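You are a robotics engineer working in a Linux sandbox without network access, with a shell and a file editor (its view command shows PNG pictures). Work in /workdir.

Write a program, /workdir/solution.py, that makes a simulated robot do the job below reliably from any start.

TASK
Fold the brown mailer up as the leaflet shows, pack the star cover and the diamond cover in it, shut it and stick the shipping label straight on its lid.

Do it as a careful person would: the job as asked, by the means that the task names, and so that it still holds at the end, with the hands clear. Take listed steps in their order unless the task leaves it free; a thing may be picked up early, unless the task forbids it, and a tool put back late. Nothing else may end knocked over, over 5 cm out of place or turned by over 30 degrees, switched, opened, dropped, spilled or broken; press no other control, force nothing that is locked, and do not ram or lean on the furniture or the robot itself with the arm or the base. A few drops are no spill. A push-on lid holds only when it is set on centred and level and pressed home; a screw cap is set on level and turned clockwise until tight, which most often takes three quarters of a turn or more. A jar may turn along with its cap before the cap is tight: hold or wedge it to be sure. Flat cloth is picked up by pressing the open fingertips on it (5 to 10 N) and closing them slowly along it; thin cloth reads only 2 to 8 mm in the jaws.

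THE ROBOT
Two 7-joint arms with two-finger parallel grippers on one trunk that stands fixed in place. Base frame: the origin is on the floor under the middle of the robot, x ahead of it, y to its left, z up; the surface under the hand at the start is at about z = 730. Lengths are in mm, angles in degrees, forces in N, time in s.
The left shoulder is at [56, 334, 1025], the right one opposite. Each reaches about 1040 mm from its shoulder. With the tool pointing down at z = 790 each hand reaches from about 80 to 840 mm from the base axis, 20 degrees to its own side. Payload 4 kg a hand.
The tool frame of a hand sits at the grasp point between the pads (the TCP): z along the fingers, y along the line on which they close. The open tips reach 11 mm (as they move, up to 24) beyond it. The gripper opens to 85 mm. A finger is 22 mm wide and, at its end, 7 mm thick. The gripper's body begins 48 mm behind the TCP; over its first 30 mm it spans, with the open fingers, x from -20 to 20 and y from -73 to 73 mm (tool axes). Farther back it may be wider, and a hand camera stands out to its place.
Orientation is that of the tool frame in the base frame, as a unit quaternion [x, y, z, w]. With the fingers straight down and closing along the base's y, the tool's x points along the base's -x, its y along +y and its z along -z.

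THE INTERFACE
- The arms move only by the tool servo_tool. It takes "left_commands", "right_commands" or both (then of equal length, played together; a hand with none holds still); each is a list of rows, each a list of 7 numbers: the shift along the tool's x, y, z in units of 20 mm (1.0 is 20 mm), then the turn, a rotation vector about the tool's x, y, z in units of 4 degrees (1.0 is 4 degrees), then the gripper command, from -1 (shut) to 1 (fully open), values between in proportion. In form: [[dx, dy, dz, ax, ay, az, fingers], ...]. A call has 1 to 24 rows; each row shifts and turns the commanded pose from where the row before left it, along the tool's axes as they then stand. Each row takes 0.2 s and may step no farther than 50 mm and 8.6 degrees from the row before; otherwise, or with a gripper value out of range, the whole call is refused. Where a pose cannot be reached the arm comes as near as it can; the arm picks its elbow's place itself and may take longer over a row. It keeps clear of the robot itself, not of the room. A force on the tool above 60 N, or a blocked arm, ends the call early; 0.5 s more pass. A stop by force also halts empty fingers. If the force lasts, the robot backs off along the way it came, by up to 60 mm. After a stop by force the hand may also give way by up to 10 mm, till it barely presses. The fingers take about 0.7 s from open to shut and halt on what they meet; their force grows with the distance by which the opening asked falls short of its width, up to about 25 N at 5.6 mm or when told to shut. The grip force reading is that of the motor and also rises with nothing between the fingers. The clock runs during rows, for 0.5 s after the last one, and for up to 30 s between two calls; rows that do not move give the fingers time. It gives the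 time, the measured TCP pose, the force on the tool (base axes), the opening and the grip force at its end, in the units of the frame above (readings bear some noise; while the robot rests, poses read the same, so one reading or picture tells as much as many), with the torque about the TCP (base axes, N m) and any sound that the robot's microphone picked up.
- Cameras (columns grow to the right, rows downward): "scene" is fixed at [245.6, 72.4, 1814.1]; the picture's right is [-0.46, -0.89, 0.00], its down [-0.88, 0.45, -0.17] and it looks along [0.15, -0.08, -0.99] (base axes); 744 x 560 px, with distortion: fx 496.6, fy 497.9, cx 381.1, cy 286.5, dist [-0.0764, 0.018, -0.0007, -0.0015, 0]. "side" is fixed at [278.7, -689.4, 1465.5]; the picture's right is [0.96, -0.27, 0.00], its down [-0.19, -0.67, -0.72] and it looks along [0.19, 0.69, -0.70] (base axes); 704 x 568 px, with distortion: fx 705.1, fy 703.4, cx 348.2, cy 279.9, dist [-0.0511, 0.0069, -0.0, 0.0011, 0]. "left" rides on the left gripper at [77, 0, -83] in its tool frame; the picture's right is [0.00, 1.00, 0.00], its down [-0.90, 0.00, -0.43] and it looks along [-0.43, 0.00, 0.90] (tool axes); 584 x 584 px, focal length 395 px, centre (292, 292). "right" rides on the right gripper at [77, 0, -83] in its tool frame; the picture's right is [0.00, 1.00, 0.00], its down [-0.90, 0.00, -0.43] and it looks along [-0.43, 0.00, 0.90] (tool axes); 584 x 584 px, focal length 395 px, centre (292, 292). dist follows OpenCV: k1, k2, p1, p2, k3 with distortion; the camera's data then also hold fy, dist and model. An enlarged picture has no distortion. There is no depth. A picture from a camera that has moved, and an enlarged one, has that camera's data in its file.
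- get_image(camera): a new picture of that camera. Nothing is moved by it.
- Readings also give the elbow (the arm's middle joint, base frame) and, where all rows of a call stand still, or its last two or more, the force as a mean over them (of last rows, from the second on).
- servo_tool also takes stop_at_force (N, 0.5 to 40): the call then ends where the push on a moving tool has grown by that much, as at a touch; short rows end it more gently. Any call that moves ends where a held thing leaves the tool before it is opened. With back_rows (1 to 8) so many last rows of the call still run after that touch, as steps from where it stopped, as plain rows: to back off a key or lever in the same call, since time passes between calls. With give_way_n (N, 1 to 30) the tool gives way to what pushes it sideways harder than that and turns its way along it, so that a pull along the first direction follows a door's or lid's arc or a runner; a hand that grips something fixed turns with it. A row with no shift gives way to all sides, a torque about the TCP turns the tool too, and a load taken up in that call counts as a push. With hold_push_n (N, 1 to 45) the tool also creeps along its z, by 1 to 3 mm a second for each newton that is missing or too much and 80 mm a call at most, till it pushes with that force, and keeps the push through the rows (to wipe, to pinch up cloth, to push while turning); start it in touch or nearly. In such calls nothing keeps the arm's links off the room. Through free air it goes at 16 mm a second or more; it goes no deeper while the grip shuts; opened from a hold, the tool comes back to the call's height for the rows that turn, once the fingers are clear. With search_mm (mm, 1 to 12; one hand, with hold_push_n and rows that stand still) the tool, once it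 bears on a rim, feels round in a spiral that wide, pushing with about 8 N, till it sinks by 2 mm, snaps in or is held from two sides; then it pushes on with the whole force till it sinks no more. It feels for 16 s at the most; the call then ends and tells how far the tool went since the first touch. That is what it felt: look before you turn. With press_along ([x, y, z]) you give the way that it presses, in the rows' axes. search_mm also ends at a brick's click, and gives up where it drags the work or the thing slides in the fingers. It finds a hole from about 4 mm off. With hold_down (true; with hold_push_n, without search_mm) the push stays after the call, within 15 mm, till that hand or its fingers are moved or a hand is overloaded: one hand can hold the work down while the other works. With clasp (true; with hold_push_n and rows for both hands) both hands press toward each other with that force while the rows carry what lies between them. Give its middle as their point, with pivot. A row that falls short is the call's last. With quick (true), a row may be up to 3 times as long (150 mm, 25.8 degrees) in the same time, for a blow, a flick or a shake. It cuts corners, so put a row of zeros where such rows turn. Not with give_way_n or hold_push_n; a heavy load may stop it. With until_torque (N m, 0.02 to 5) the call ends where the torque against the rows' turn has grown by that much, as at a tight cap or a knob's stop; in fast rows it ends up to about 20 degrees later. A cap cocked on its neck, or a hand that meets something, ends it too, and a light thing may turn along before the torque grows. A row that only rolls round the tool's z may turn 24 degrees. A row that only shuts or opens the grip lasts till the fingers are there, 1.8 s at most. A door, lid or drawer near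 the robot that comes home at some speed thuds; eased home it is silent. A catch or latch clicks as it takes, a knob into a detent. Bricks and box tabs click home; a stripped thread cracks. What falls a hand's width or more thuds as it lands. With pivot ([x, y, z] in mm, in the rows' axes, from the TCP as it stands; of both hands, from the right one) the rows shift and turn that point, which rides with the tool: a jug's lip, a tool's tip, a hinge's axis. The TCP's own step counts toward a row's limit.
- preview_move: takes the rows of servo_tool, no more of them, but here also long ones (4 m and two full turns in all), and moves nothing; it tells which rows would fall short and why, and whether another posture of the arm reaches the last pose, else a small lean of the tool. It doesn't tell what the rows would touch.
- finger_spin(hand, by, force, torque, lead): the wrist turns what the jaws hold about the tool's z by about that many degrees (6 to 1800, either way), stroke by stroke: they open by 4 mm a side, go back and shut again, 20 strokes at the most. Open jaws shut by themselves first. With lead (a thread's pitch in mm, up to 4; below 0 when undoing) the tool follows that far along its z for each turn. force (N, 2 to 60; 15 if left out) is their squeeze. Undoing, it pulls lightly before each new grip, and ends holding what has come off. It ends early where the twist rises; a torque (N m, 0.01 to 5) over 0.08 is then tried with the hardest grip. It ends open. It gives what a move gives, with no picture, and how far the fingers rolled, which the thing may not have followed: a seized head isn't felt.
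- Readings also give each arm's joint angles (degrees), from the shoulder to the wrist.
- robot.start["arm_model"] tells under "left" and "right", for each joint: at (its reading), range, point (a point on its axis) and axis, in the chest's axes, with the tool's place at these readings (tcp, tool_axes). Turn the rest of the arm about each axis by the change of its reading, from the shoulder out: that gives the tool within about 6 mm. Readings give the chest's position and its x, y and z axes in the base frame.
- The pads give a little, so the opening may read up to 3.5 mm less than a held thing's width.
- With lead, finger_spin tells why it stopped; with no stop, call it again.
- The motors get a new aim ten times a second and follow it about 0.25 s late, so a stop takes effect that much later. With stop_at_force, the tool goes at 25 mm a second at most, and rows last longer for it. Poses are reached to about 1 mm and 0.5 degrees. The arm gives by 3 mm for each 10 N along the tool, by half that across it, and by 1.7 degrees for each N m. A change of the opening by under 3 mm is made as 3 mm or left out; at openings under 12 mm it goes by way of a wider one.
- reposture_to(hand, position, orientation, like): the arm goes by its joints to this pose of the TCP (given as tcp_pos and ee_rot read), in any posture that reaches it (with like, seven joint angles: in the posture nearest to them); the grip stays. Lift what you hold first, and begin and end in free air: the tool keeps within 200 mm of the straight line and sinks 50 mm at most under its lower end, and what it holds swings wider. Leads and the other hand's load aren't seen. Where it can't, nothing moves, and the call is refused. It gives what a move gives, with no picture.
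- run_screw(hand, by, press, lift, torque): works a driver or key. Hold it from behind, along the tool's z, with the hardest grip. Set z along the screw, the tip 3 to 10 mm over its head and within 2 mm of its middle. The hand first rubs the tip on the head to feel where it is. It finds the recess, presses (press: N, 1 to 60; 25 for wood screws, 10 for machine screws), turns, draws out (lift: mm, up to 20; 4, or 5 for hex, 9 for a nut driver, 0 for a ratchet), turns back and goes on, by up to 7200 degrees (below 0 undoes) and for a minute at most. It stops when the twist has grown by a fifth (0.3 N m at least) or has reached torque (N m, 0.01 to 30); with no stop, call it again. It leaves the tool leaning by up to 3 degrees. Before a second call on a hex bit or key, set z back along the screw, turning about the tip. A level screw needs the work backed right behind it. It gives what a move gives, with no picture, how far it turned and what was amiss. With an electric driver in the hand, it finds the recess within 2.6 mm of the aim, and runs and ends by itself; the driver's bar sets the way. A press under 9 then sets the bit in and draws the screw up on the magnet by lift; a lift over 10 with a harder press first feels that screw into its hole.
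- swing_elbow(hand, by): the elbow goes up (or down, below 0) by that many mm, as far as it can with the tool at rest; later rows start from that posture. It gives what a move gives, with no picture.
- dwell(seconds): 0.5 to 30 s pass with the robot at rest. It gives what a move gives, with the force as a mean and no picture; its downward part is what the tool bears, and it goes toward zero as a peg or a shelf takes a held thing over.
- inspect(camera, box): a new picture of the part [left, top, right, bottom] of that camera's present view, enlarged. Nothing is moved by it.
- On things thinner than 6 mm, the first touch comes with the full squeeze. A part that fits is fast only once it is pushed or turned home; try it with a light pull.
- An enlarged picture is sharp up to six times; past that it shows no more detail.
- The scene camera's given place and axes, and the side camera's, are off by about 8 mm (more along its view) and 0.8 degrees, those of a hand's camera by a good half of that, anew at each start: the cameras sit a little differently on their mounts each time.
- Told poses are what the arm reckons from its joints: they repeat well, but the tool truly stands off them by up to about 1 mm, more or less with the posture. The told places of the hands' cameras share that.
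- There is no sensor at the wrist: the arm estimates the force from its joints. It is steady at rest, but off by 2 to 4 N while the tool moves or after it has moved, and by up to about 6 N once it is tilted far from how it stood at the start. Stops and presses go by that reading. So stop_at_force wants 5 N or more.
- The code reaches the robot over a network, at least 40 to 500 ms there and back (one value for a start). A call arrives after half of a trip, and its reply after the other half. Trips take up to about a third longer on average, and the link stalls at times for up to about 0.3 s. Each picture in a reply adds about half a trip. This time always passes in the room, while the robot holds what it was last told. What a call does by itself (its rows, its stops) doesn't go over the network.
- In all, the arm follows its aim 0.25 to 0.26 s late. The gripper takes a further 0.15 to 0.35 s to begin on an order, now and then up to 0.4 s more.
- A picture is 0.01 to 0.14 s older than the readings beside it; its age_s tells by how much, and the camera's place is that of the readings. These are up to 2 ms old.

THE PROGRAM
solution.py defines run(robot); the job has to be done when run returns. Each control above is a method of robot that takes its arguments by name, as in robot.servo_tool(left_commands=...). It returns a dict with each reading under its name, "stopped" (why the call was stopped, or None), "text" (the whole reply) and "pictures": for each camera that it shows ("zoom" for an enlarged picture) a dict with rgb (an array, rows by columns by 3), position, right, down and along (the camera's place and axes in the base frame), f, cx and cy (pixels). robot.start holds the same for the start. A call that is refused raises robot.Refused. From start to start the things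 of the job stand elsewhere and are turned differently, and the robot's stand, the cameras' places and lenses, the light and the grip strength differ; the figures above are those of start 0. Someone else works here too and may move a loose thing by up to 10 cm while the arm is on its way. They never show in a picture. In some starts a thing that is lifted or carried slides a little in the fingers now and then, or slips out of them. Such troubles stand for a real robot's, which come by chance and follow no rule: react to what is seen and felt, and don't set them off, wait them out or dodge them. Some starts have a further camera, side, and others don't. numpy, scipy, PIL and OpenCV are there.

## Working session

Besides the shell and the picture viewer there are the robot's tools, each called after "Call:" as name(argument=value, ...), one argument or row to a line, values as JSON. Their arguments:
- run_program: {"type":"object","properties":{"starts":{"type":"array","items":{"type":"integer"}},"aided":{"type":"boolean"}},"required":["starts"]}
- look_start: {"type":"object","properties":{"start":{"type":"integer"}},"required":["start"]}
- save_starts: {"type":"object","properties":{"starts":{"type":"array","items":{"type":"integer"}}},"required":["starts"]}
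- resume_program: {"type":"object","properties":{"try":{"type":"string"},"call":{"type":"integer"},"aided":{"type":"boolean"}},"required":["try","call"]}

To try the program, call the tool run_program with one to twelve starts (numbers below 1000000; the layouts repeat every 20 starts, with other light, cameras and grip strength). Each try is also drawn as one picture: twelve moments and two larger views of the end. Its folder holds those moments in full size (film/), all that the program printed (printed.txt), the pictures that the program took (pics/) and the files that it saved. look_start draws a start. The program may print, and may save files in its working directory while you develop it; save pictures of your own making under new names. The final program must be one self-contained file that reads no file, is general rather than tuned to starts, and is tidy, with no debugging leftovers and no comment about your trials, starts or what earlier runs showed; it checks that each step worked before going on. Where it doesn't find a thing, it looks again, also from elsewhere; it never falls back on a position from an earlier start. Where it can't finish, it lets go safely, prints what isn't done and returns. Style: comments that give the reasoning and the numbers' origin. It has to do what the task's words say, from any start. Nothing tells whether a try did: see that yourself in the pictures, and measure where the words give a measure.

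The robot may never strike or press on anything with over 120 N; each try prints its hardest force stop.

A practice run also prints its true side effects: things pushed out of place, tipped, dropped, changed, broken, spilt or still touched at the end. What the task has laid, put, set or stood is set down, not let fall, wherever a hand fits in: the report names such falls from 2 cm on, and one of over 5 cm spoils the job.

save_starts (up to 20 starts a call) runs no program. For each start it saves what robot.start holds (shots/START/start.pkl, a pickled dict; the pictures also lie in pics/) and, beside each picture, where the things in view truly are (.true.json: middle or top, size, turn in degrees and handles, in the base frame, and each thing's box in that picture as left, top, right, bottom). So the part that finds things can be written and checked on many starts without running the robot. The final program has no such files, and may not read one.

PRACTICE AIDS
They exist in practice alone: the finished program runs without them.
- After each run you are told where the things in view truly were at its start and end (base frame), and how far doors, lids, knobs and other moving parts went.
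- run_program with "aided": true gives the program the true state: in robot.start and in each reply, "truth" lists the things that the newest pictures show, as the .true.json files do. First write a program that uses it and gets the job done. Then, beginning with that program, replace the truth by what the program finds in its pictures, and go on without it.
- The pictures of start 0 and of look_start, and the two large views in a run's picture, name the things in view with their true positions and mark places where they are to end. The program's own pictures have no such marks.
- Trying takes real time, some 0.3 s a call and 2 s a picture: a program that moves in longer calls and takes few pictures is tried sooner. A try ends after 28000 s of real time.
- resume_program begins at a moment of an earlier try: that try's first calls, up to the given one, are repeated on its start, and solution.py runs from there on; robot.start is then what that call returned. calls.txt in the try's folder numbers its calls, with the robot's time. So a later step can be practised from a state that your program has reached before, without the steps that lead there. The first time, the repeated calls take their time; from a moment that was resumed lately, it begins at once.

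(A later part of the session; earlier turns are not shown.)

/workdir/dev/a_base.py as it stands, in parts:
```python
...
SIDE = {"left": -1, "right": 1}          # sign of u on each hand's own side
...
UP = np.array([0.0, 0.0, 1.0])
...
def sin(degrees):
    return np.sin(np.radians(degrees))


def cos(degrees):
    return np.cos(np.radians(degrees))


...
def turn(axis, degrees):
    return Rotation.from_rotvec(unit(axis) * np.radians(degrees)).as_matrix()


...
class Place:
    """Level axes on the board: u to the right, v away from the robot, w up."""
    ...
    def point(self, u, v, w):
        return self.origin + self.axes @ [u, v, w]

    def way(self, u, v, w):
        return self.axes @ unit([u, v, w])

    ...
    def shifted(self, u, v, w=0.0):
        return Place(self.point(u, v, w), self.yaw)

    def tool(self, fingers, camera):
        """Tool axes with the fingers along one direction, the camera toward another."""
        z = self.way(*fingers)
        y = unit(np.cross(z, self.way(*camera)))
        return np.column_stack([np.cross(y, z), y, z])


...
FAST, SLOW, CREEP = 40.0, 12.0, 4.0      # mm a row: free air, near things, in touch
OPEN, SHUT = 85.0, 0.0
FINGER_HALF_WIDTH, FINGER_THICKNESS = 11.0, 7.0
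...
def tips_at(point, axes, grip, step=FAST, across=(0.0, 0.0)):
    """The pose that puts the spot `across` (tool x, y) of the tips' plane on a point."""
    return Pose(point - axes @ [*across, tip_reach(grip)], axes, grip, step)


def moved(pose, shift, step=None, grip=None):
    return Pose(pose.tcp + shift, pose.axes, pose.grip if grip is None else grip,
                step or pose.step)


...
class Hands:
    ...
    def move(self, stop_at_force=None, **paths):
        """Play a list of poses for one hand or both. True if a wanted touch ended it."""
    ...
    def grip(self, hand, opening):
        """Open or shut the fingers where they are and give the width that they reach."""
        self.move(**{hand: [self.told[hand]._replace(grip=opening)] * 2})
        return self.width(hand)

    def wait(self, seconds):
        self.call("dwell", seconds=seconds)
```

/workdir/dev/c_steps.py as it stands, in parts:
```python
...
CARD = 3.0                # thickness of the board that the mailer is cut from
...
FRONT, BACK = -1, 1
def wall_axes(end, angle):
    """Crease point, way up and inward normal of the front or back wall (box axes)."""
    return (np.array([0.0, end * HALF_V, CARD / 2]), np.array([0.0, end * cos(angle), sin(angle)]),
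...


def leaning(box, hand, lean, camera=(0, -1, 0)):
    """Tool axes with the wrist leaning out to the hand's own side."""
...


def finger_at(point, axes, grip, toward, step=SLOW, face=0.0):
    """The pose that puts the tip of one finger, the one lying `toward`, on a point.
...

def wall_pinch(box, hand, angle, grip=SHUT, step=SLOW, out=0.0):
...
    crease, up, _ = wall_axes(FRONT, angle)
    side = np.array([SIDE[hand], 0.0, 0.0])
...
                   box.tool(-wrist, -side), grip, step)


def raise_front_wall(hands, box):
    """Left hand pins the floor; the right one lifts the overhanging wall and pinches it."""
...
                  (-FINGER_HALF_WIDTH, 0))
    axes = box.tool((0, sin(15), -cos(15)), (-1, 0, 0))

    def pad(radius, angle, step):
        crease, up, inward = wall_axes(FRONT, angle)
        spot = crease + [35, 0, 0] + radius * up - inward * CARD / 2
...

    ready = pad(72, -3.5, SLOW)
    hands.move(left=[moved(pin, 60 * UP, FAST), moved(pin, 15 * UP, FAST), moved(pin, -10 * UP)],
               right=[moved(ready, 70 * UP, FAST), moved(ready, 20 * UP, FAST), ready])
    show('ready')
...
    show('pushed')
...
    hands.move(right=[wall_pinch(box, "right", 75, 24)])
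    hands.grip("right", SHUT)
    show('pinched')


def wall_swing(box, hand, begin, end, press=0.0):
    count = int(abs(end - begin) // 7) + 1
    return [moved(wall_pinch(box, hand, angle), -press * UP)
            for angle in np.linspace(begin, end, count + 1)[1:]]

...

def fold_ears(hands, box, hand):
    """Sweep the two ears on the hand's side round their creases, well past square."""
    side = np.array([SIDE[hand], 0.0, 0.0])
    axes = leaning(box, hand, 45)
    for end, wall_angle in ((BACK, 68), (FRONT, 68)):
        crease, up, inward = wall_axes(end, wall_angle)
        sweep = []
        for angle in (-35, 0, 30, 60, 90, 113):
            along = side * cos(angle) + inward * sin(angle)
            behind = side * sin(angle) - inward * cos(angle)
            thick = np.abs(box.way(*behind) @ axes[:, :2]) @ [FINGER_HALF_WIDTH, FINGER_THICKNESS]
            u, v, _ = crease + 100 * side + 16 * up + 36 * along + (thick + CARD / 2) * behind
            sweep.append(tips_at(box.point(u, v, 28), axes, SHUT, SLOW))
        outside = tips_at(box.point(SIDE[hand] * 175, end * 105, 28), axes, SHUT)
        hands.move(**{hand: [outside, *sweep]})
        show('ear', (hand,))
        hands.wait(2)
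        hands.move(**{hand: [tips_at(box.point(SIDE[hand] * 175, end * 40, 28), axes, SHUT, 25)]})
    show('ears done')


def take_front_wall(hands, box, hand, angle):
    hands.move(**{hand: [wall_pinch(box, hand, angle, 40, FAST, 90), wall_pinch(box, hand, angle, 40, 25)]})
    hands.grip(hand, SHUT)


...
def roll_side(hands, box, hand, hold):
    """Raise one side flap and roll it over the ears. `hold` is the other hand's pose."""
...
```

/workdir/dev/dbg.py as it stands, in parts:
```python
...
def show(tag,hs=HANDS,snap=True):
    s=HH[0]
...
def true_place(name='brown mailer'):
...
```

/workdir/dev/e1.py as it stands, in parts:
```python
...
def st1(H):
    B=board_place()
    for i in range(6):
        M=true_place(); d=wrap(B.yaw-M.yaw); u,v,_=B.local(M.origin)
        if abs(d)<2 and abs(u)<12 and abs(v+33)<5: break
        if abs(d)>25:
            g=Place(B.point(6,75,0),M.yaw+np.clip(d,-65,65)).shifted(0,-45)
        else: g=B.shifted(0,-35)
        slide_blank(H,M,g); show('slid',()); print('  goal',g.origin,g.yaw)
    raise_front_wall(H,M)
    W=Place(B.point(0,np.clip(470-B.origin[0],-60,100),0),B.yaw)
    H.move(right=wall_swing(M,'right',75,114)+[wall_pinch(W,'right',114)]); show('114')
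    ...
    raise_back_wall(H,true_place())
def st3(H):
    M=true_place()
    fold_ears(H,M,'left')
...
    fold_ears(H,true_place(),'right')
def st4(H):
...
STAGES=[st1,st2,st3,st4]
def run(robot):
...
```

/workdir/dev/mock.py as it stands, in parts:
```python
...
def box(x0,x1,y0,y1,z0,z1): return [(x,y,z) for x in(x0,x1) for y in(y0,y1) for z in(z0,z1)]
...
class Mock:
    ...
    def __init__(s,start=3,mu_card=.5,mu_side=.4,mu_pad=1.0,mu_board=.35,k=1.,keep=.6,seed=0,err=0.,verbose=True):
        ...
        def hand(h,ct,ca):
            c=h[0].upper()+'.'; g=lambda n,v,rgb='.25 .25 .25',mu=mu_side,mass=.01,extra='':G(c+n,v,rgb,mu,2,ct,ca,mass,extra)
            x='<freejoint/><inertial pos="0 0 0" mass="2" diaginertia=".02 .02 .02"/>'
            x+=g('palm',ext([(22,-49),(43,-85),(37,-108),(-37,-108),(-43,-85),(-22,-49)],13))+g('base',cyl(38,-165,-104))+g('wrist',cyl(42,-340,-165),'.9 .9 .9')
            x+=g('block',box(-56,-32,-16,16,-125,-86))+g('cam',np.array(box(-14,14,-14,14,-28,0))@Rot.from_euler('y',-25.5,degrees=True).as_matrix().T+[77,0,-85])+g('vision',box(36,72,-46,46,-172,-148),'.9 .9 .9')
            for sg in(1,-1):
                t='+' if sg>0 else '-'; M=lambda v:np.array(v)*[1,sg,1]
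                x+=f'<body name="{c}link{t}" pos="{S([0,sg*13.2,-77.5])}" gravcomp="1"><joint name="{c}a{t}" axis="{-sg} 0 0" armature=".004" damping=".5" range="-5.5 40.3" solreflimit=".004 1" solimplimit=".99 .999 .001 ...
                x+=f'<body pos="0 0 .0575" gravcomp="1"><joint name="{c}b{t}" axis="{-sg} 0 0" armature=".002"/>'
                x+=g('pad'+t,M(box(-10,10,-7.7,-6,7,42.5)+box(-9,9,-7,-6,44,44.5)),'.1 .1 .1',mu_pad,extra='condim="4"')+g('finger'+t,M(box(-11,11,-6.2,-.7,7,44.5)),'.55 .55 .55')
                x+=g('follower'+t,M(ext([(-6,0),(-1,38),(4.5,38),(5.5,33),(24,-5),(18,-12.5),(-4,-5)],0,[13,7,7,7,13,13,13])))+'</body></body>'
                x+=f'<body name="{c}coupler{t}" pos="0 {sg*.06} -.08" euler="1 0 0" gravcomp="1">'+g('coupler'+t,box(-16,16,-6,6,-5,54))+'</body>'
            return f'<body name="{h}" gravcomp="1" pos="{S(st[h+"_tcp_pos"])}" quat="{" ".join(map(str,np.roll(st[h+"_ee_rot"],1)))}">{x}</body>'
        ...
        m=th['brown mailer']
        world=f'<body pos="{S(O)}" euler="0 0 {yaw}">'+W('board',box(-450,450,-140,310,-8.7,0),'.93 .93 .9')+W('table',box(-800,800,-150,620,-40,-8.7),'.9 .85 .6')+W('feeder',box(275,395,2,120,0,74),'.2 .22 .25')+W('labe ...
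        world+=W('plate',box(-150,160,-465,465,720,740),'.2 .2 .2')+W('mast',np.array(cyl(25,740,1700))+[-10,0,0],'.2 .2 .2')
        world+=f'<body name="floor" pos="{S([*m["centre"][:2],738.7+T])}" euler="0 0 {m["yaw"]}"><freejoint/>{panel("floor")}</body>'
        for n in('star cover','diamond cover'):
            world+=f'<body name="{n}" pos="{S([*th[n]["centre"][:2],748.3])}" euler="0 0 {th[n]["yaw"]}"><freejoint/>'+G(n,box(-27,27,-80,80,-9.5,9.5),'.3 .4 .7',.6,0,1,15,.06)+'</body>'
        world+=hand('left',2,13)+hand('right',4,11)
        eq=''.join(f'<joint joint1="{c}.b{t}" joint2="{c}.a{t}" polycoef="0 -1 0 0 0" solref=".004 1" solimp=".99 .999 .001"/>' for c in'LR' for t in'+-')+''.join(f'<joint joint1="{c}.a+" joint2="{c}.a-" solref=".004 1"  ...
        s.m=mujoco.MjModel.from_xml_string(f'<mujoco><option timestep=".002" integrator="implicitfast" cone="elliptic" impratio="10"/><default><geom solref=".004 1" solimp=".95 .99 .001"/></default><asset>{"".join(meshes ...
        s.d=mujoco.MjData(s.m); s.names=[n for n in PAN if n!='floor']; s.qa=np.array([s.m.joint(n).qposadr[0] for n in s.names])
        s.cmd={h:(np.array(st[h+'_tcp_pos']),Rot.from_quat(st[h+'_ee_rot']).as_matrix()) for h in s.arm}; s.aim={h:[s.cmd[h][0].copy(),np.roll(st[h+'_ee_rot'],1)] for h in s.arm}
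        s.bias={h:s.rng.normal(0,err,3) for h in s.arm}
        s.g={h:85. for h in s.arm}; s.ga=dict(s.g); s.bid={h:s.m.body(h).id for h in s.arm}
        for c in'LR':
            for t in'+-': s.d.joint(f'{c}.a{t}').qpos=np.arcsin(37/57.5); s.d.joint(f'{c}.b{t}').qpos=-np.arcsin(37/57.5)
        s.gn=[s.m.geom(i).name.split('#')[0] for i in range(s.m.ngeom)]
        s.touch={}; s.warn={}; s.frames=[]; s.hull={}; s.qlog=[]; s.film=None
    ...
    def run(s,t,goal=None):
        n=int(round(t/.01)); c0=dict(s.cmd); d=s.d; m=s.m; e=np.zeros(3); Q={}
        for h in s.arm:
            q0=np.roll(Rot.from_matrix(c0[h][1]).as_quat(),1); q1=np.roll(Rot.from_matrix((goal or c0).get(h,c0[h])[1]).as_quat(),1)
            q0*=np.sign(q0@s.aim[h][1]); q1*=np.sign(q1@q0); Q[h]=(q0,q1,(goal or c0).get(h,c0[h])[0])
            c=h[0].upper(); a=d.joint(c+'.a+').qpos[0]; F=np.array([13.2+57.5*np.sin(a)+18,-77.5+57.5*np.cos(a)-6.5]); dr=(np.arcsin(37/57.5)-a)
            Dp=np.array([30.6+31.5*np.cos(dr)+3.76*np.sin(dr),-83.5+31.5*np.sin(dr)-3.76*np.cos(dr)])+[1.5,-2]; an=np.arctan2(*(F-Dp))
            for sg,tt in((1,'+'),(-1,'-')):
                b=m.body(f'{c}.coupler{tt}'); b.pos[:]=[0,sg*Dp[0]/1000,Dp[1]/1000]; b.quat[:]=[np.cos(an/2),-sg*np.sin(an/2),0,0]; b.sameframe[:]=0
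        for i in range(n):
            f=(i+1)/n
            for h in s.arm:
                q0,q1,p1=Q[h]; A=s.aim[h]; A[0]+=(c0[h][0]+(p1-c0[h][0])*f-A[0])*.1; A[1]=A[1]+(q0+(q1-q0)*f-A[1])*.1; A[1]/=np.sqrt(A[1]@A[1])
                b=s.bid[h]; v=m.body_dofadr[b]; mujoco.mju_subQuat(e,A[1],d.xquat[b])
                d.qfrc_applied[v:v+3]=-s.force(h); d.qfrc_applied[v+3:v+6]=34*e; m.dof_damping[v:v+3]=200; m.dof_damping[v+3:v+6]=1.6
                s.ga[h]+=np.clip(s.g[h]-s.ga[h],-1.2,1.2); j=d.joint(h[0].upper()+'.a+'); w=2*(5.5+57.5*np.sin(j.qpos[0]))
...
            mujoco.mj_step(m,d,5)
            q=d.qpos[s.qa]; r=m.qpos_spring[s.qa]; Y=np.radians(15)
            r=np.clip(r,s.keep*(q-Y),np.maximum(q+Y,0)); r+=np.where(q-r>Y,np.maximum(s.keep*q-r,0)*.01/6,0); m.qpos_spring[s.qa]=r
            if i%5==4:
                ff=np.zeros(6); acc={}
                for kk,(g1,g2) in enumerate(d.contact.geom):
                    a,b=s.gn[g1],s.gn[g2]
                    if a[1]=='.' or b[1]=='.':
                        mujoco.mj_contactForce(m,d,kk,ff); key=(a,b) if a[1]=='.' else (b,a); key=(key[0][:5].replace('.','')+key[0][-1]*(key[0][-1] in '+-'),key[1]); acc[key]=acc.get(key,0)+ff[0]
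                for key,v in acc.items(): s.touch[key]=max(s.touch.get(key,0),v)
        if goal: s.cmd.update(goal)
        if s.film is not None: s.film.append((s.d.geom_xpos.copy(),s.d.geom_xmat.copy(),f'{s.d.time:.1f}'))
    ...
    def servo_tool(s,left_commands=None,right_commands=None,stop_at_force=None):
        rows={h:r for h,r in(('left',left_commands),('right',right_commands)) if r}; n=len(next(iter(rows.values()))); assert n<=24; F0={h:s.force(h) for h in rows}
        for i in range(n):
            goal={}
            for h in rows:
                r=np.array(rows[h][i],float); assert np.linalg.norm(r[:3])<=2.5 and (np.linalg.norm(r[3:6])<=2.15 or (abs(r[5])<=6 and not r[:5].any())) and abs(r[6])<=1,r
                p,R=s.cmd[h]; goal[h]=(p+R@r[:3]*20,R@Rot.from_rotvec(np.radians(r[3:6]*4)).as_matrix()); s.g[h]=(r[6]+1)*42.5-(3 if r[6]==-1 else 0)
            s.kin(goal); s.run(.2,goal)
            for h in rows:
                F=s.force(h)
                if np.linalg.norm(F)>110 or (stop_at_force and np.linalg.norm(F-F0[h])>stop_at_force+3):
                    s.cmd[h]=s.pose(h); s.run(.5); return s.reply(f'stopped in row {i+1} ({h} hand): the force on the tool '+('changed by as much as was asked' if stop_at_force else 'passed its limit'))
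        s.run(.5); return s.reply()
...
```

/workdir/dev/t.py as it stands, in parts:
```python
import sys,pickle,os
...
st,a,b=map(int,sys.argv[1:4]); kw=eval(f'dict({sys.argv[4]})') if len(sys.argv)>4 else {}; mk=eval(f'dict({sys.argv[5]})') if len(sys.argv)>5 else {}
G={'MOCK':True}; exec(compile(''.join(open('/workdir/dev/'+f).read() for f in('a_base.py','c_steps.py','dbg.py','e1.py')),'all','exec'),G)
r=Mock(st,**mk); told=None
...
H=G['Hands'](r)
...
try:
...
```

View /tmp/a.png

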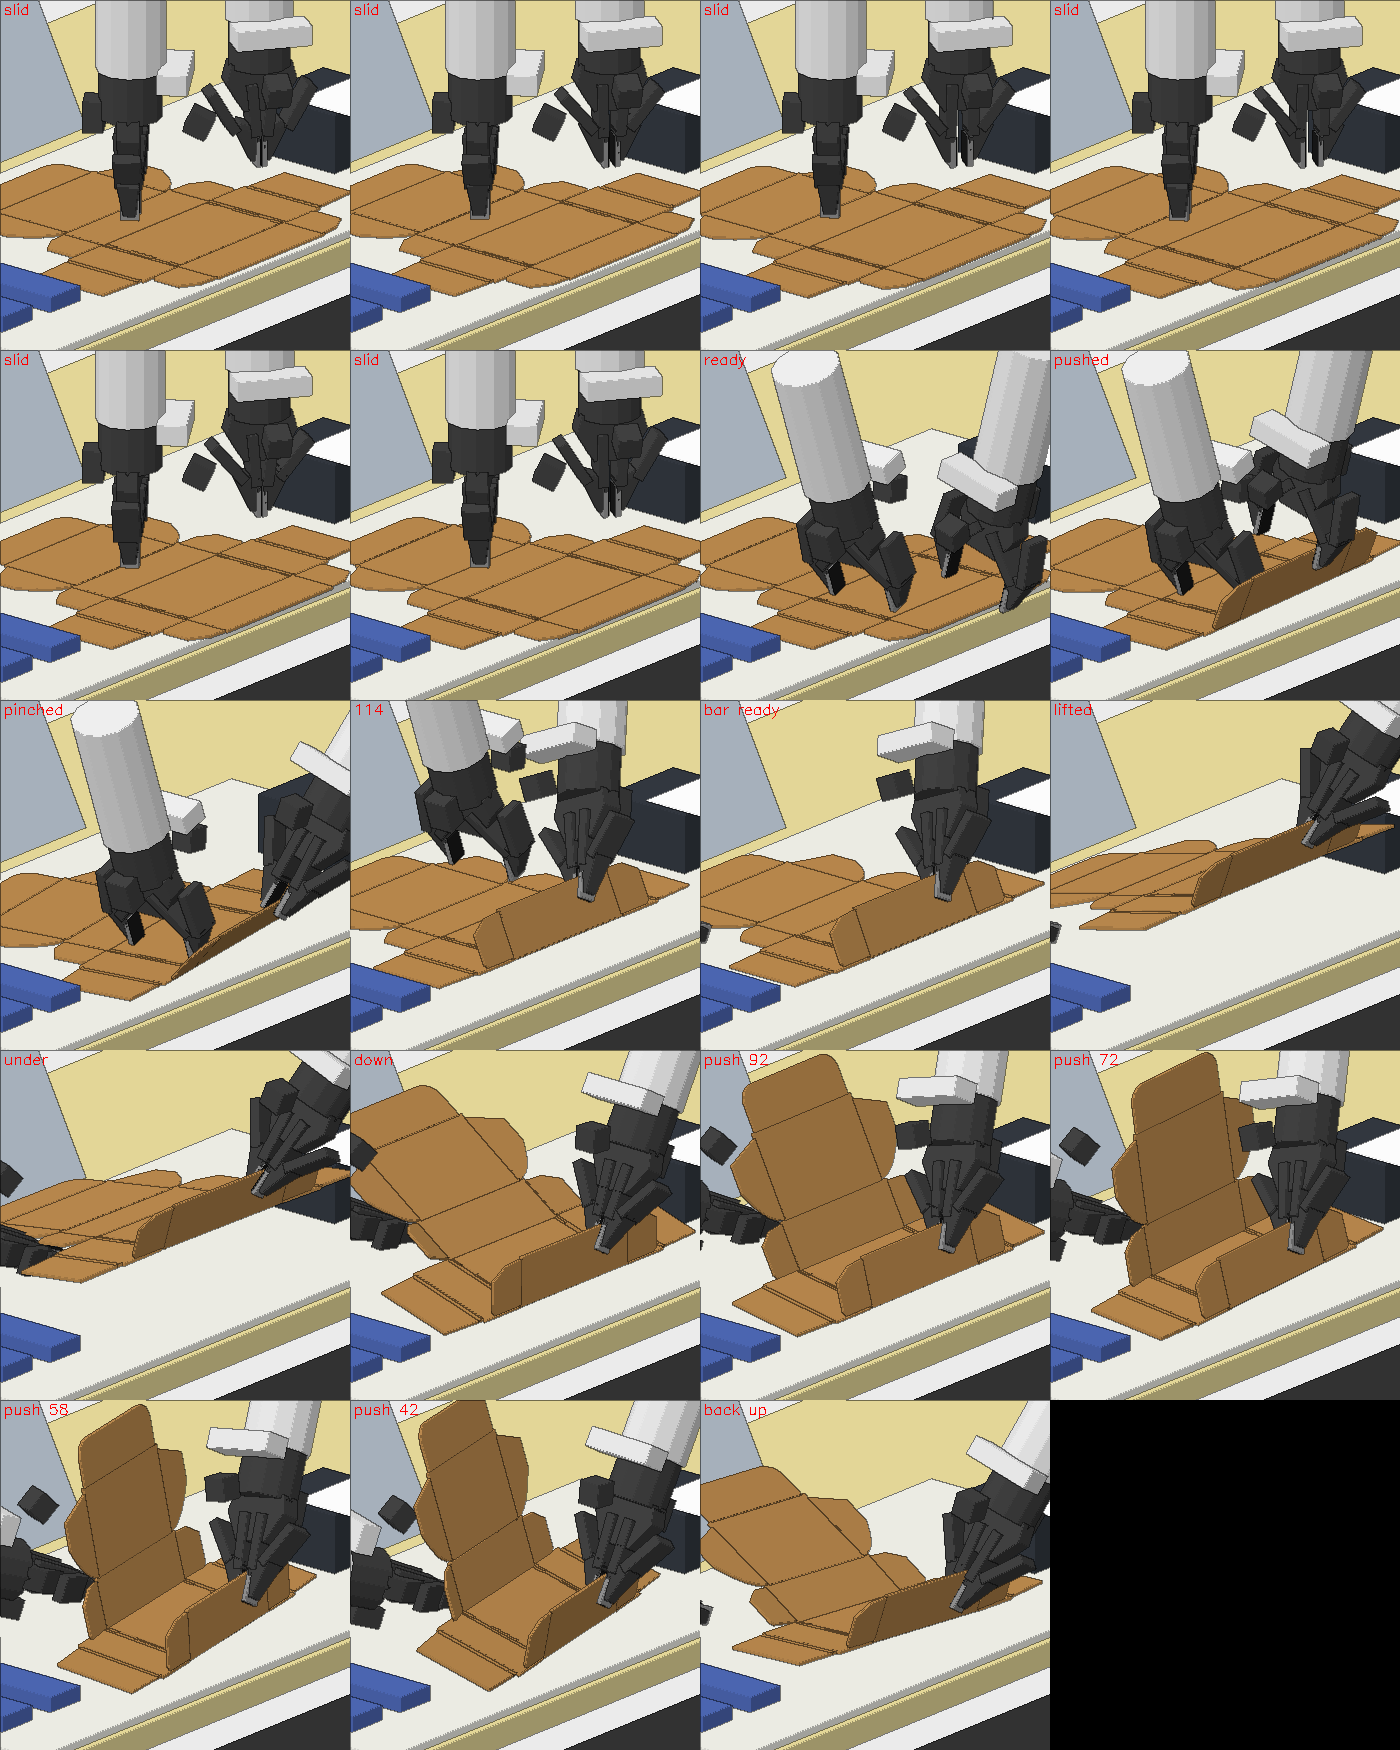

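```bash
cd /workdir/dev; python3 - <<'EOF'
s=open('mock.py').read()
s=s.replace('''axis="{-sg} 0 0" armature=".002" damping=".25"/>''','''axis="{-sg} 0 0" armature=".004" damping=".5" range="-5.5 40.3" solreflimit=".004 1" solimplimit=".99 .999 .001"/>''')
s=s.replace("<equality>{eq}</equality>","<equality>{eq}</equality><actuator><position joint=\"L.a+\" kp=\"100\" forcerange=\"-2.9 2.9\"/><position joint=\"R.a+\" kp=\"100\" forcerange=\"-2.9 2.9\"/></actuator>")
import re
i=s.index("                j.qfrc_applied[0]=np.clip"); j=s.index("\n",i)
s=s[:i]+"                d.ctrl[int(h=='right')]=np.arcsin((s.ga[h]/2-5.5)/57.5)"+s[j:]
s=s.replace("-(1 if r[6]==-1 else 0)","-(3 if r[6]==-1 else 0)")
# terser touch report: merge parts
s=s.replace("key=(a,b) if a[1]=='.' else (b,a);","key=(a,b) if a[1]=='.' else (b,a); key=(key[0][:5].replace('.','')+key[0][-1]*(key[0][-1] in '+-'),key[1]);")
open('mock.py','w').write(s)
s=open('c_steps.py').read()
i=s.index("def wall_pinch"); j=s.index("def fold_ears")
s=s[:i]+'''def wall_pinch(box, hand, angle, grip=SHUT, step=SLOW, out=0.0):
    """The pose that holds the front wall while it stands at an angle."""
    crease, up, _ = wall_axes(FRONT, angle)
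    side = np.array([SIDE[hand], 0.0, 0.0])
    u, lean = (-25, 0) if hand == "right" else (-60, 20)
    wrist = up * cos(lean) + side * sin(lean)
    return tips_at(box.point(*(crease + [u, 0, 0] + 28 * up + out * wrist)),
                   box.tool(-wrist, -side), grip, step)


def raise_front_wall(hands, box):
    """Left hand pins the floor; the right one lifts the overhanging wall and pinches it."""
    pin = tips_at(box.point(-75, 24, CARD), leaning(box, "left", 25, (1, 0, 0)), 50, SLOW,
                  (-FINGER_HALF_WIDTH, 0))
    axes = box.tool((0, sin(15), -cos(15)), (-1, 0, 0))

    def pad(radius, angle, step):
        crease, up, inward = wall_axes(FRONT, angle)
        spot = crease + [35, 0, 0] + radius * up - inward * CARD / 2
        return finger_at(box.point(*spot), axes, 64, box.way(0, -1, 0), step)

    ready = pad(72, -3.5, SLOW)
    hands.move(left=[moved(pin, 60 * UP, FAST), moved(pin, 15 * UP, FAST), moved(pin, -10 * UP)],
               right=[moved(ready, 70 * UP, FAST), moved(ready, 20 * UP, FAST), ready])
    show('ready')
    hands.move(right=[pad(60.5, -4, CREEP), pad(60, 5, CREEP), pad(59, 15, CREEP), pad(58, 28, 6),
                      pad(56, 42, 8), pad(52, 58, SLOW), pad(46, 75, SLOW)])
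    show('pushed')
    hands.move(right=[moved(wall_pinch(box, "right", 75, 24), box.axes @ [60, 0, 0])],
               left=[moved(pin, -10 * UP)])
    hands.move(left=[moved(pin, 15 * UP), moved(pin, box.axes @ [-90, 20, 100], FAST)])
    hands.move(right=[wall_pinch(box, "right", 75, 24)])
    hands.grip("right", SHUT)
    show('pinched')


def wall_swing(box, hand, begin, end, press=0.0):
    count = int(abs(end - begin) // 7) + 1
    return [moved(wall_pinch(box, hand, angle), -press * UP)
            for angle in np.linspace(begin, end, count + 1)[1:]]


def floor_pin(box, hand, out, step=SLOW):
    """Both open fingertips on the floor, the wrist leaning over the front wall, clear of the lid."""
    axes = box.tool((0, sin(28), -cos(28)), (0, -1, 0))
    pose = tips_at(box.point(SIDE[hand] * 10, -22, CARD), axes, OPEN, step, (FINGER_HALF_WIDTH, 0))
    return moved(pose, out * (UP if out < 0 else box.way(0, -0.3, 1)))


def raise_back_wall(hands, box):
    """The right hand lifts the blank by its front wall; the left one gets under the back wall."""
    axes = box.tool((cos(14) * cos(22), -cos(14) * sin(22), -sin(14)), (0, 0, 1))

    def bar(u, v, w, step=SLOW):
        return tips_at(box.point(u, v, w), axes, SHUT, step)

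    hands.move(left=[bar(-175, 125, 120, FAST), bar(-175, 125, 17, FAST)])
    high = box.shifted(0, 0, 85)
    hands.move(right=wall_swing(box, "right", 114, 66) + [wall_pinch(high, "right", 66)])
    show('lifted')
    hands.move(left=[bar(-80, 112, 17, 25)])
    show('under')
    hands.move(right=[wall_pinch(box, "right", 90), moved(wall_pinch(box, "right", 108), -3 * UP),
                      moved(wall_pinch(box, "right", 112), -3 * UP)],
               left=[bar(-80, 108, 50), bar(-80, 92, 60), bar(-80, 78, 62)])
    show('first push')
    hands.move(right=[wall_pinch(box, "right", 90), wall_pinch(box, "right", 70)],
               left=[bar(-80, 100, 45), bar(-80, 112, 26)])
    show('prop')
    hands.grip("right", 40)
    hands.move(right=[wall_pinch(box, "right", 70, 40, FAST, 70), floor_pin(box, "right", 100, FAST),
                      floor_pin(box, "right", 20, FAST), floor_pin(box, "right", -10)])
    show('pinned')
    hands.move(left=[bar(-80, 95, 45), bar(-80, 68, 52), bar(-80, 40, 50)])
    show('second push')
    hands.wait(8)
    hands.move(left=[bar(-80, 70, 52), bar(-90, 100, 45), bar(-190, 120, 45, FAST)])
    show('back up')


'''+s[j:]
s=s.replace("((BACK, 68), (FRONT, 75))","((BACK, 68), (FRONT, 68))")
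open('c_steps.py','w').write(s)
s=open('e1.py').read()
i=s.index("def st3"); j=s.index("STAGES")
s=s[:i]+'''def st3(H):
    M=true_place()
    fold_ears(H,M,'left')
    H.move(left=[moved(H.told['left'],100*UP,FAST)],right=[floor_pin(M,'right',15),floor_pin(M,'right',110,FAST)])
    H.move(left=[floor_pin(M,'left',110,FAST),floor_pin(M,'left',20,FAST),floor_pin(M,'left',-10)],right=[tips_at(M.point(185,30,120),leaning(M,'right',45),SHUT),tips_at(M.point(180,70,40),leaning(M,'right',45),SHUT)])
    show('swapped')
    fold_ears(H,true_place(),'right')
def st4(H):
    M=true_place(); H.move(right=[moved(H.told['right'],110*UP,FAST)],left=[floor_pin(M,'left',15),floor_pin(M,'left',110,FAST)])
    M=true_place(); take_front_wall(H,M,'left',68); show('taken')
    roll_side(H,M,'right',H.told['left'])
'''+s[j:]
open('e1.py','w').write(s)
EOF
python3 t.py 3 0 3 "az=-50,el=20,half=210,size=300,sel=[2,4,5,6,7,8,9,11,12,14,15,16]"
```

```text
[1 4s] slid M[414, -30, 740] -90.0 t0  
      touch Lfin+/low:7 Lfin-/low:6 Lpad+/low:6 Lpad-/low:6 Rfin+/row:6 Rfin-/row:7 Rpad+/row:6 Rpad-/row:6
  goal [412.  -30.  738.7] -90.0
[2 7s] ready l:d[0.  0.9 9.7] F[ 0 -6 31] w50.3 r:d[ 0.  0. -0.] F[0 0 0] w64.0 M[414, -30, 740] -90.0 t0  
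      touch Lfin+/floor:16 Lfin-/floor:15
[3 12s] pushed l:d[0.3 1.8 9.7] F[ 2 -1 30] w50.6 r:d[-1.2  0.   1.3] F[-6  0  3] w64.3 M[415, -30, 740] -89.3 t0 fw=72 
      touch Lfin+/floor:19 Lfin-/floor:16 Rpad-/fw:8
[7 17s] pinched l:d[ 0. -0.  0.] F[0 0 0] w50.0 r:d[-0.3  0.2  3.3] F[ 1  1 10] w10.4 M[443, -18, 740] -89.8 t0 fw=45 
      touch Lfin+/floor:17 Lfin-/floor:15 Rpad+/fw:29 Rpad-/fw:28
[8 20s] 114 l:d[ 0. -0.  0.] F[0 0 0] w50.0 r:d[0.1 0.  9.2] F[-9  0 30] w2.3 M[465, -18, 740] -90.1 t0 fw=115 
      touch Rpad+/fw:47 Rpad-/fw:69
      WARN {'HANDS CLOSE': (19, 'L.cam', 'R.vision')}
[10 26s] lifted l:d[-0.3 -0.6  4.3] F[-2 -5 24] w0.0 r:d[ 0.1 -0.  -0.2] F[ 0  0 -1] w0.8 M[464, -8, 811] -90.3 t11 bw=-3 fw=56 low=-1 l=-2 row=-1 
      touch Lblo/board:24 Rpad+/fw:50 Rpad-/fw:55
      WARN {'HANDS CLOSE': (19, 'L.cam', 'R.vision')}
[11 27s] under l:d[0.9 4.  4.3] F[ 0 10 20] w0.0 r:d[ 0.5 -0.3 -0.3] F[ 2 -2  0] w1.9 M[465, -21, 820] -95.0 t10 bw=-1 fw=60 lbe=6 low=-1 l=-1 row=-1 
      touch Lblo/board:54 Lcou+/lbe:10 Lfol-/llw:9 Rpad+/fw:49 Rpad-/fw:55
[12 30s] first push l:d[ 0.7  0.4 -1.5] F[ 3  2 -8] w0.0 r:d[-0.  -0.4  4.7] F[-4 -2 15] w2.3 M[465, -8, 745] -90.2 t5 bw=78 fw=115 lbe=11 llw=-5 l=2 
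      touch Lblo/board:24 Lcou+/lbe:3 Lcou+/llw:7 Lcou-/llw:5 Lfin+/bw:4 Lfin+/lbe:3 Lfol+/bw:4 Lfol+/lbe:6 Lfol+/llw:3 Lfol-/llw:7 Rpad+/fw:49 Rpad-/fw:37
[13 32s] prop l:d[0.1 0.2 0.7] F[0 0 4] w0.0 r:d[-0.3 -0.1  0.3] F[-1 -1  1] w2.5 M[464, -8, 740] -90.0 t0 bw=45 fw=70 lbe=10 l=-2 
      touch Lblo/board:4 Lcou+/llw:5 Lfol+/bw:5 Lfol+/lbe:1 Lfol+/llw:3 Rpad+/fw:31 Rpad-/fw:40
[15 38s] pinned l:d[0.  0.2 0.6] F[0 0 4] w0.0 r:d[-2.1 -0.1  9.6] F[ 0  0 30] w85.4 M[462, -10, 740] -90.0 t0 bw=42 fw=65 lbe=11 l=-2 
      touch Lblo/board:4 Lcou+/llw:1 Lfol+/bw:1 Lfol+/lbe:1 Rfin+/floor:15 Rfin-/floor:15 Rpad-/fw:1
[16 40s] second push l:d[2.4 1.6 1.6] F[11  2  7] w0.0 r:d[-3.3  0.1 10.1] F[-5  1 30] w85.4 M[460, -9, 741] -88.8 t0 bw=112 fw=65 lbe=9 low=-2 lwt=2 
      touch Lblo/board:3 Lcou+/llw:4 Lfol+/bw:13 Lfol+/lbe:4 Rfin+/floor:21 Rfin-/floor:17
[18 50s] back up l:d[-0.1 -0.2 -0.1] F[0 0 0] w0.0 r:d[-2.3 -0.   9.6] F[-1  0 30] w85.4 M[458, -8, 740] -87.9 t0 bw=63 fw=65 lbe=11 l=-1 
      touch Lcou+/lbe:0 Lcou+/llw:1 Lfol+/bw:12 Lfol+/llw:1 Lfol+/lid:2 Rfin+/floor:18 Rfin-/floor:18
[20 56s] ear l:d[0.  1.2 0.7] F[0 4 1] w0.0 M[458, -9, 740] -88.1 t0 bw=66 fw=65 lbe=110 
      touch Lcou-/llw:8 Lfin-/lbe:4 Lfol-/lbe:1 Rfin+/floor:19 Rfin-/floor:18
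[23 64s] ear l:d[-0.   1.2  0.7] F[0 4 1] w0.0 M[458, -9, 740] -88.1 t0 bw=63 fw=68 lbe=59 lfe=111 l=-1 
      touch Lfin-/lbe:4 Lfin-/lfe:4 Lfol-/lfe:1 Rfin+/floor:15 Rfin-/floor:15
[25 67s] ears done l:d[ 0. -0. -0.] F[0 0 0] w0.0 r:d[-2.2 -0.   9.6] F[ 0  0 30] w85.4 M[458, -9, 740] -88.1 t0 bw=63 fw=65 lbe=59 lfe=60 l=-1 
      touch Lfin-/lfe:4 Rfin+/floor:16 Rfin-/floor:16
[27 72s] swapped l:d[-2.3 -0.1  9.6] F[ 0  0 30] w85.4 r:d[ 0.  0. -0.] F[0 0 0] w0.0 M[457, -7, 740] -87.9 t0 bw=63 fw=65 lbe=59 lfe=60 l=-1 
      touch Lfin+/floor:15 Lfin-/floor:15 Rfin+/floor:15 Rfin-/floor:14
[28 76s] ear r:d[ 0.  -1.2  0.7] F[ 0 -4  1] w0.0 M[458, -6, 740] -87.6 t0 bw=66 fw=65 lbe=59 lfe=60 rbe=109 
      touch Lfin+/floor:15 Lfin-/floor:16 Rcou+/rlw:9 Rfin+/rbe:4 Rfol+/rbe:2
[31 83s] ear r:d[-0.  -1.3  0.7] F[ 0 -4  1] w0.0 M[458, -6, 740] -87.6 t0 bw=63 fw=68 lbe=59 lfe=60 l=-1 rbe=59 rfe=110 
      touch Lfin+/floor:19 Lfin-/floor:19 Rfin+/rbe:4 Rfin+/rfe:4 Rfol+/rfe:1
[33 86s] ears done l:d[-2.2 -0.1  9.6] F[ 0  0 30] w85.4 r:d[ 0.   0.1 -0. ] F[0 0 0] w0.0 M[458, -6, 740] -87.6 t0 bw=63 fw=65 lbe=59 lfe=60 rbe=59 rfe=60 
      touch Lfin+/floor:18 Lfin-/floor:18 Rfin+/rfe:4
```

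View /tmp/a.png

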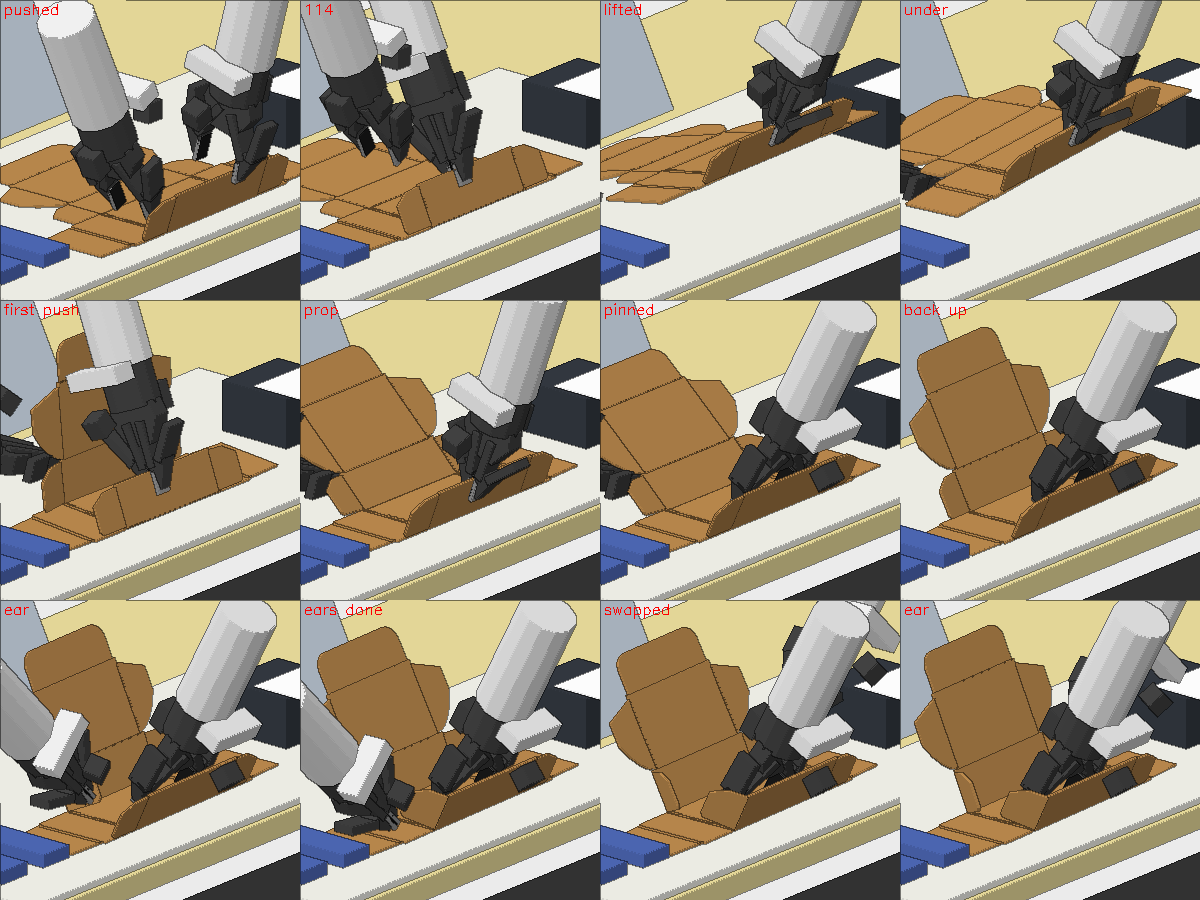

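```bash
cd /workdir/dev; python3 - <<'EOF'
s=open('c_steps.py').read()
s=s.replace('box.point(-75, 24, CARD), leaning(box, "left", 25, (1, 0, 0))','box.point(-80, 24, CARD), leaning(box, "left", 35, (1, 0, 0))')
s=s.replace("crease + [35, 0, 0] +","crease + [-25, 0, 0] +")
i=s.index('    hands.move(right=[moved(wall_pinch(box, "right", 75, 24)'); j=s.index("def wall_swing")
s=s[:i]+'''    hands.move(right=[wall_pinch(box, "right", 75, 20, 6), wall_pinch(box, "right", 75)])
    hands.move(left=[moved(pin, 15 * UP), moved(pin, box.axes @ [-100, 40, 90], FAST)])
    show('pinched')


'''+s[j:]
s=s.replace("cos(14) * cos(22), -cos(14) * sin(22), -sin(14)","cos(18) * cos(22), -cos(18) * sin(22), -sin(18)")
s=s.replace("bar(-175, 125, 17, FAST)","bar(-175, 125, 27, FAST)").replace("bar(-80, 112, 17, 25)","bar(-80, 112, 27, 25)").replace("bar(-80, 112, 26)","bar(-80, 114, 27)")
s=s.replace('''    high = box.shifted(0, 0, 85)
    hands.move(right=wall_swing(box, "right", 114, 66) + [wall_pinch(high, "right", 66)])''','''    high = wall_pinch(box.shifted(0, 0, 85), "right", 60, step=20)
    high = high._replace(axes=turn(box.way(0, 1, 0), 8) @ high.axes)
    hands.move(right=wall_swing(box, "right", 114, 66) + [high])''')
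i=s.index("def fold_ears"); j=s.index("def take_front_wall")
s=s[:i]+'''def fold_ear(hands, box, hand, end):
    """Sweep one ear round its crease, well past square."""
    side = np.array([SIDE[hand], 0.0, 0.0])
    axes = leaning(box, hand, 45, UP)
    crease, up, inward = wall_axes(end, 66)
    sweep = []
    for angle in (-40, 0, 30, 60, 90, 115):
        along = side * cos(angle) + inward * sin(angle)
        behind = side * sin(angle) - inward * cos(angle)
        thick = np.abs(box.way(*behind) @ axes[:, :2]) @ [FINGER_HALF_WIDTH, FINGER_THICKNESS]
        u, v, _ = crease + 100 * side + 16 * up + 36 * along + (thick + CARD / 2) * behind
        sweep.append(tips_at(box.point(u, v, 28), axes, SHUT, SLOW))

    def beside(u, v, w):
        return tips_at(box.point(SIDE[hand] * u, end * v, w), axes, SHUT)

    hands.move(**{hand: [beside(172, 115, 95), beside(160, 115, 50), *sweep, *sweep[-1:] * 8,
                         beside(140, 20, 35), beside(172, 20, 95)]})
    show('ear', (hand,))


'''+s[j:]
open('c_steps.py','w').write(s)
s=open('e1.py').read()
s=s.replace("fold_ears(H,M,'left')","H.move(left=[moved(H.told['left'],60*UP,FAST)]); fold_ear(H,M,'left',BACK); fold_ear(H,M,'left',FRONT)")
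s=s.replace("fold_ears(H,true_place(),'right')","M=true_place(); fold_ear(H,M,'right',BACK); fold_ear(H,M,'right',FRONT)")
s=s.replace("left=[moved(H.told['left'],100*UP,FAST)],","").replace("right=[tips_at(M.point(185,30,120),leaning(M,'right',45),SHUT),tips_at(M.point(180,70,40),leaning(M,'right',45),SHUT)]","right=[tips_at(M.point(185,0,120),leaning(M,'right',45,UP),SHUT)]")
s=s.replace("right=[moved(H.told['right'],110*UP,FAST)],","")
s=s.replace("W=Place(B.point(0,","W=Place(B.point(-10,")
open('e1.py','w').write(s)
EOF
python3 t.py 3 0 3 | cut -c1-200 | grep -v "^\[.*\(ready\|slid\|prop\)"; python3 t.py 3 3 4 "az=10,el=15,half=170,at=(70,0,70),size=300"
```

```text
      touch Lfin+/low:7 Lfin-/low:6 Lpad+/low:6 Lpad-/low:6 Rfin+/row:6 Rfin-/row:7 Rpad+/row:6 Rpad-/row:6
  goal [412.  -30.  738.7] -90.0
      touch Lfin+/floor:18 Lfin-/floor:17
[3 12s] pushed l:d[0.2 2.2 9.6] F[ 1 -2 33] w50.5 r:d[-1.2  0.   1. ] F[-5  0  2] w64.3 M[414, -30, 740] -89.8 t0 fw=73 
      touch Lfin+/floor:19 Lfin-/floor:18 Rpad-/fw:8
[5 16s] pinched l:d[ 0.  -0.1 -0.1] F[0 0 0] w50.0 r:d[-0.2  0.   1. ] F[0 0 3] w2.4 M[414, -30, 740] -90.0 t0 fw=74 
      touch Lfin+/floor:18 Lfin-/floor:17 Rpad+/fw:36 Rpad-/fw:39
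      WARN {'HANDS CLOSE': (18, 'L.cam', 'R.coupler+')}
[6 18s] 114 l:d[0. 0. 0.] F[0 0 0] w50.0 r:d[0.1 0.  1. ] F[-1  0  3] w2.4 M[471, -20, 741] -90.1 t1 bw=1 fw=112 
      touch Rpad+/fw:45 Rpad-/fw:51
[8 24s] lifted l:d[ 0. -0.  0.] F[0 0 0] w0.0 r:d[ 0.1  0.1 -0.2] F[ 0  0 -1] w1.2 M[467, -14, 820] -90.4 t11 bw=-4 fw=53 low=-1 l=-2 row=-1 
      touch Rpad+/fw:33 Rpad-/fw:36
[9 25s] under l:d[-0.   0.1  0. ] F[0 0 0] w0.0 r:d[ 0.1  0.1 -0.1] F[ 0  0 -1] w2.5 M[466, -15, 824] -90.5 t9 bw=-3 fw=55 low=-1 l=-2 row=-1 
      touch Rpad+/fw:42 Rpad-/fw:42
[10 28s] first push l:d[1.1 0.7 0. ] F[ 5  1 -1] w0.0 r:d[-1.  -0.3 -0.2] F[-5 -1  0] w0.3 M[474, -20, 745] -90.4 t2 bw=84 fw=111 lbe=8 low=-1 row=1 
      touch Lcou+/lbe:3 Lcou-/llw:1 Lfol+/bw:9 Lfol+/lbe:5 Lfol+/llw:4 Llin-/llw:1 Rpad+/fw:34 Rpad-/fw:40
      touch Lfol+/bw:9 Lfol+/llw:3 Llin+/llw:1 Rlin-/fw:54 Rpad+/fw:66 Rpad-/fw:52
[13 35s] pinned l:d[-0.  0.  0.] F[0 0 0] w0.0 r:d[-2.2 -0.   9.6] F[ 0  0 30] w85.4 M[466, -20, 740] -90.0 t0 bw=41 fw=64 lbe=8 llw=1 l=-1 
      touch Llin+/llw:0 Rfin+/floor:15 Rfin-/floor:15 Rpad-/fw:0
[14 37s] second push l:d[2.2 1.4 1.3] F[10  2  5] w0.0 r:d[-3.2  0.2  9.7] F[-5  1 29] w85.4 M[465, -20, 740] -89.2 t0 bw=111 fw=64 lbe=6 lwt=1 
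      touch Lfol+/bw:11 Lfol+/lbe:3 Lfol+/llw:5 Llin+/llw:0 Rfin+/floor:18 Rfin-/floor:16
[16 48s] back up l:d[-0.  -0.1  0. ] F[0 0 0] w0.0 r:d[-2.3 -0.   9.6] F[-1  0 30] w85.4 M[464, -19, 740] -88.6 t0 bw=62 fw=64 lbe=8 l=-1 
      touch Lfol+/bw:11 Lfol+/lbe:1 Lfol+/llw:6 Rfin+/floor:15 Rfin-/floor:17
[19 57s] ear l:d[ 0.  -0.1 -0.1] F[0 0 0] w0.0 M[464, -19, 740] -88.6 t0 bw=62 fw=64 lbe=62 l=-1 
      touch Lfin+/lbe:2 Lfin-/lbe:3 Lfol+/lbe:2 Rfin+/floor:15 Rfin-/floor:15
[21 64s] ear l:d[ 0.  -0.1 -0.1] F[0 0 0] w0.0 M[464, -19, 740] -88.6 t0 bw=62 fw=64 lbe=62 lfe=62 l=-1 
      touch Lfin+/lfe:3 Lfin-/lfe:2 Lfol-/lfe:2 Rfin+/floor:15 Rfin-/floor:15
[23 71s] swapped l:d[-2.3 -0.1  9.6] F[ 0  0 30] w85.4 r:d[-0. -0. -0.] F[0 0 0] w0.0 M[463, -19, 740] -88.6 t0 bw=62 fw=64 lbe=62 lfe=62 l=-1 
      touch Lfin+/floor:15 Lfin-/floor:15 Rfin+/floor:14 Rfin-/floor:14
[25 78s] ear r:d[-0.   0.1 -0.1] F[0 0 0] w0.0 M[463, -19, 740] -88.6 t0 bw=62 fw=64 lbe=62 lfe=62 l=-1 rbe=61 
      touch Lfin+/floor:19 Lfin-/floor:19 Rfin+/rbe:3 Rfin-/rbe:2 Rfol-/rbe:3
[27 86s] ear r:d[-0.   0.1 -0.1] F[0 0 0] w0.0 M[463, -19, 740] -88.5 t0 bw=62 fw=64 lbe=62 lfe=62 l=-1 rbe=61 rfe=62 
      touch Lfin+/floor:17 Lfin-/floor:17 Rfin+/rfe:2 Rfin-/rfe:3 Rfol+/rfe:2
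[3 92s] taken l:d[-0.  0.  0.] F[0 0 0] w1.3 r:d[-0. -0. -0.] F[0 0 0] w0.0 M[463, -20, 741] -89.0 t0 bw=62 fw=67 lbe=62 lfe=62 rbe=61 rfe=62 
      touch Lfin+/floor:15 Lfin-/floor:15 Lpad+/fw:72 Lpad-/fw:72
[5 98s] under l:d[ 0.  -0.  -0.2] F[ 0  0 -1] w2.5 r:d[ 0.2 -0.8 11.6] F[ 0 11 41] w38.0 M[459, 51, 785] -88.8 t13 bw=62 fw=55 lbe=62 lfe=62 low=-1 l=-1 rbe=61 rfe=62 row=-2 
      touch Lpad+/fw:77 Lpad-/fw:75 Rcou-/feeder:77
[6 101s] ramp l:d[-0.2  0.1  1.2] F[0 0 4] w2.1 r:d[-0.  0. -0.] F[0 0 0] w38.0 M[462, -19, 741] -89.0 t0 bw=62 fw=68 lbe=62 lfe=62 l=-1 rbe=61 rfe=62 
      touch Lpad+/fw:52 Lpad-/fw:54 Rcou-/feeder:45
[7 102s] roll 140 95 l:d[-0.2  0.1  0.8] F[0 0 2] w2.5 r:d[-0.  -0.1 -0. ] F[0 0 0] w38.0 M[462, -18, 740] -88.6 t0 bw=62 fw=68 lbe=62 lfe=62 l=-1 rbe=61 rfe=62 
      touch Lpad+/fw:57 Lpad-/fw:55
[8 103s] roll 105 100 l:d[-0.   0.   0.6] F[0 0 2] w2.5 r:d[ 0.  -0.1 -0. ] F[0 0 0] w38.0 M[462, -18, 740] -88.8 t0 bw=62 fw=68 lbe=62 lfe=62 l=-1 rbe=61 rfe=62 
      touch Lpad+/fw:122 Lpad-/fw:120
[9 104s] roll 82 90 l:d[-0.1  0.   0.3] F[0 0 1] w2.5 r:d[-0.  -0.1 -0. ] F[0 0 0] w38.0 M[462, -18, 740] -88.7 t0 bw=62 fw=68 lbe=62 lfe=62 l=-1 rbe=61 rfe=62 
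      touch Lpad+/fw:73 Lpad-/fw:75
[10 105s] roll 72 75 l:d[-0.   0.   0.2] F[0 0 0] w2.5 r:d[-0.  -0.   0.1] F[0 0 0] w38.0 M[462, -18, 740] -88.7 t0 bw=62 fw=68 lbe=62 lfe=62 l=-1 rbe=61 rfe=62 
      touch Lpad+/fw:69 Lpad-/fw:72
[11 106s] roll 69 58 l:d[-0.   0.   0.1] F[0 0 0] w2.5 r:d[ 0.  -0.1  0. ] F[0 0 0] w38.0 M[461, -18, 740] -88.7 t0 bw=62 fw=68 lbe=62 lfe=62 l=-1 rbe=61 rfe=62 
      touch Lpad+/fw:28 Lpad-/fw:28
[12 107s] roll 68 36 l:d[-0.  0.  0.] F[0 0 0] w2.5 r:d[-0. -0.  0.] F[0 0 0] w38.0 M[462, -18, 740] -88.7 t0 bw=62 fw=68 lbe=62 lfe=62 l=-1 rbe=61 rfe=62 
      touch Lpad+/fw:34 Lpad-/fw:34
[13 110s] g20 l:d[-0.  0.  0.] F[0 0 0] w2.5 r:d[-0. -0. -0.] F[0 0 0] w20.0 M[461, -18, 740] -88.6 t0 bw=62 fw=68 lbe=62 lfe=62 l=-1 rbe=61 rfe=62 
      touch Lpad+/fw:44 Lpad-/fw:41
[14 111s] squeezed l:d[-0.  0.  0.] F[0 0 0] w2.5 r:d[-0. -0. -0.] F[0 0 0] w0.0 M[461, -18, 741] -88.7 t0 bw=62 fw=68 lbe=62 lfe=62 l=-1 rbe=61 rfe=62 
      touch Lpad+/fw:100 Lpad-/fw:97
```

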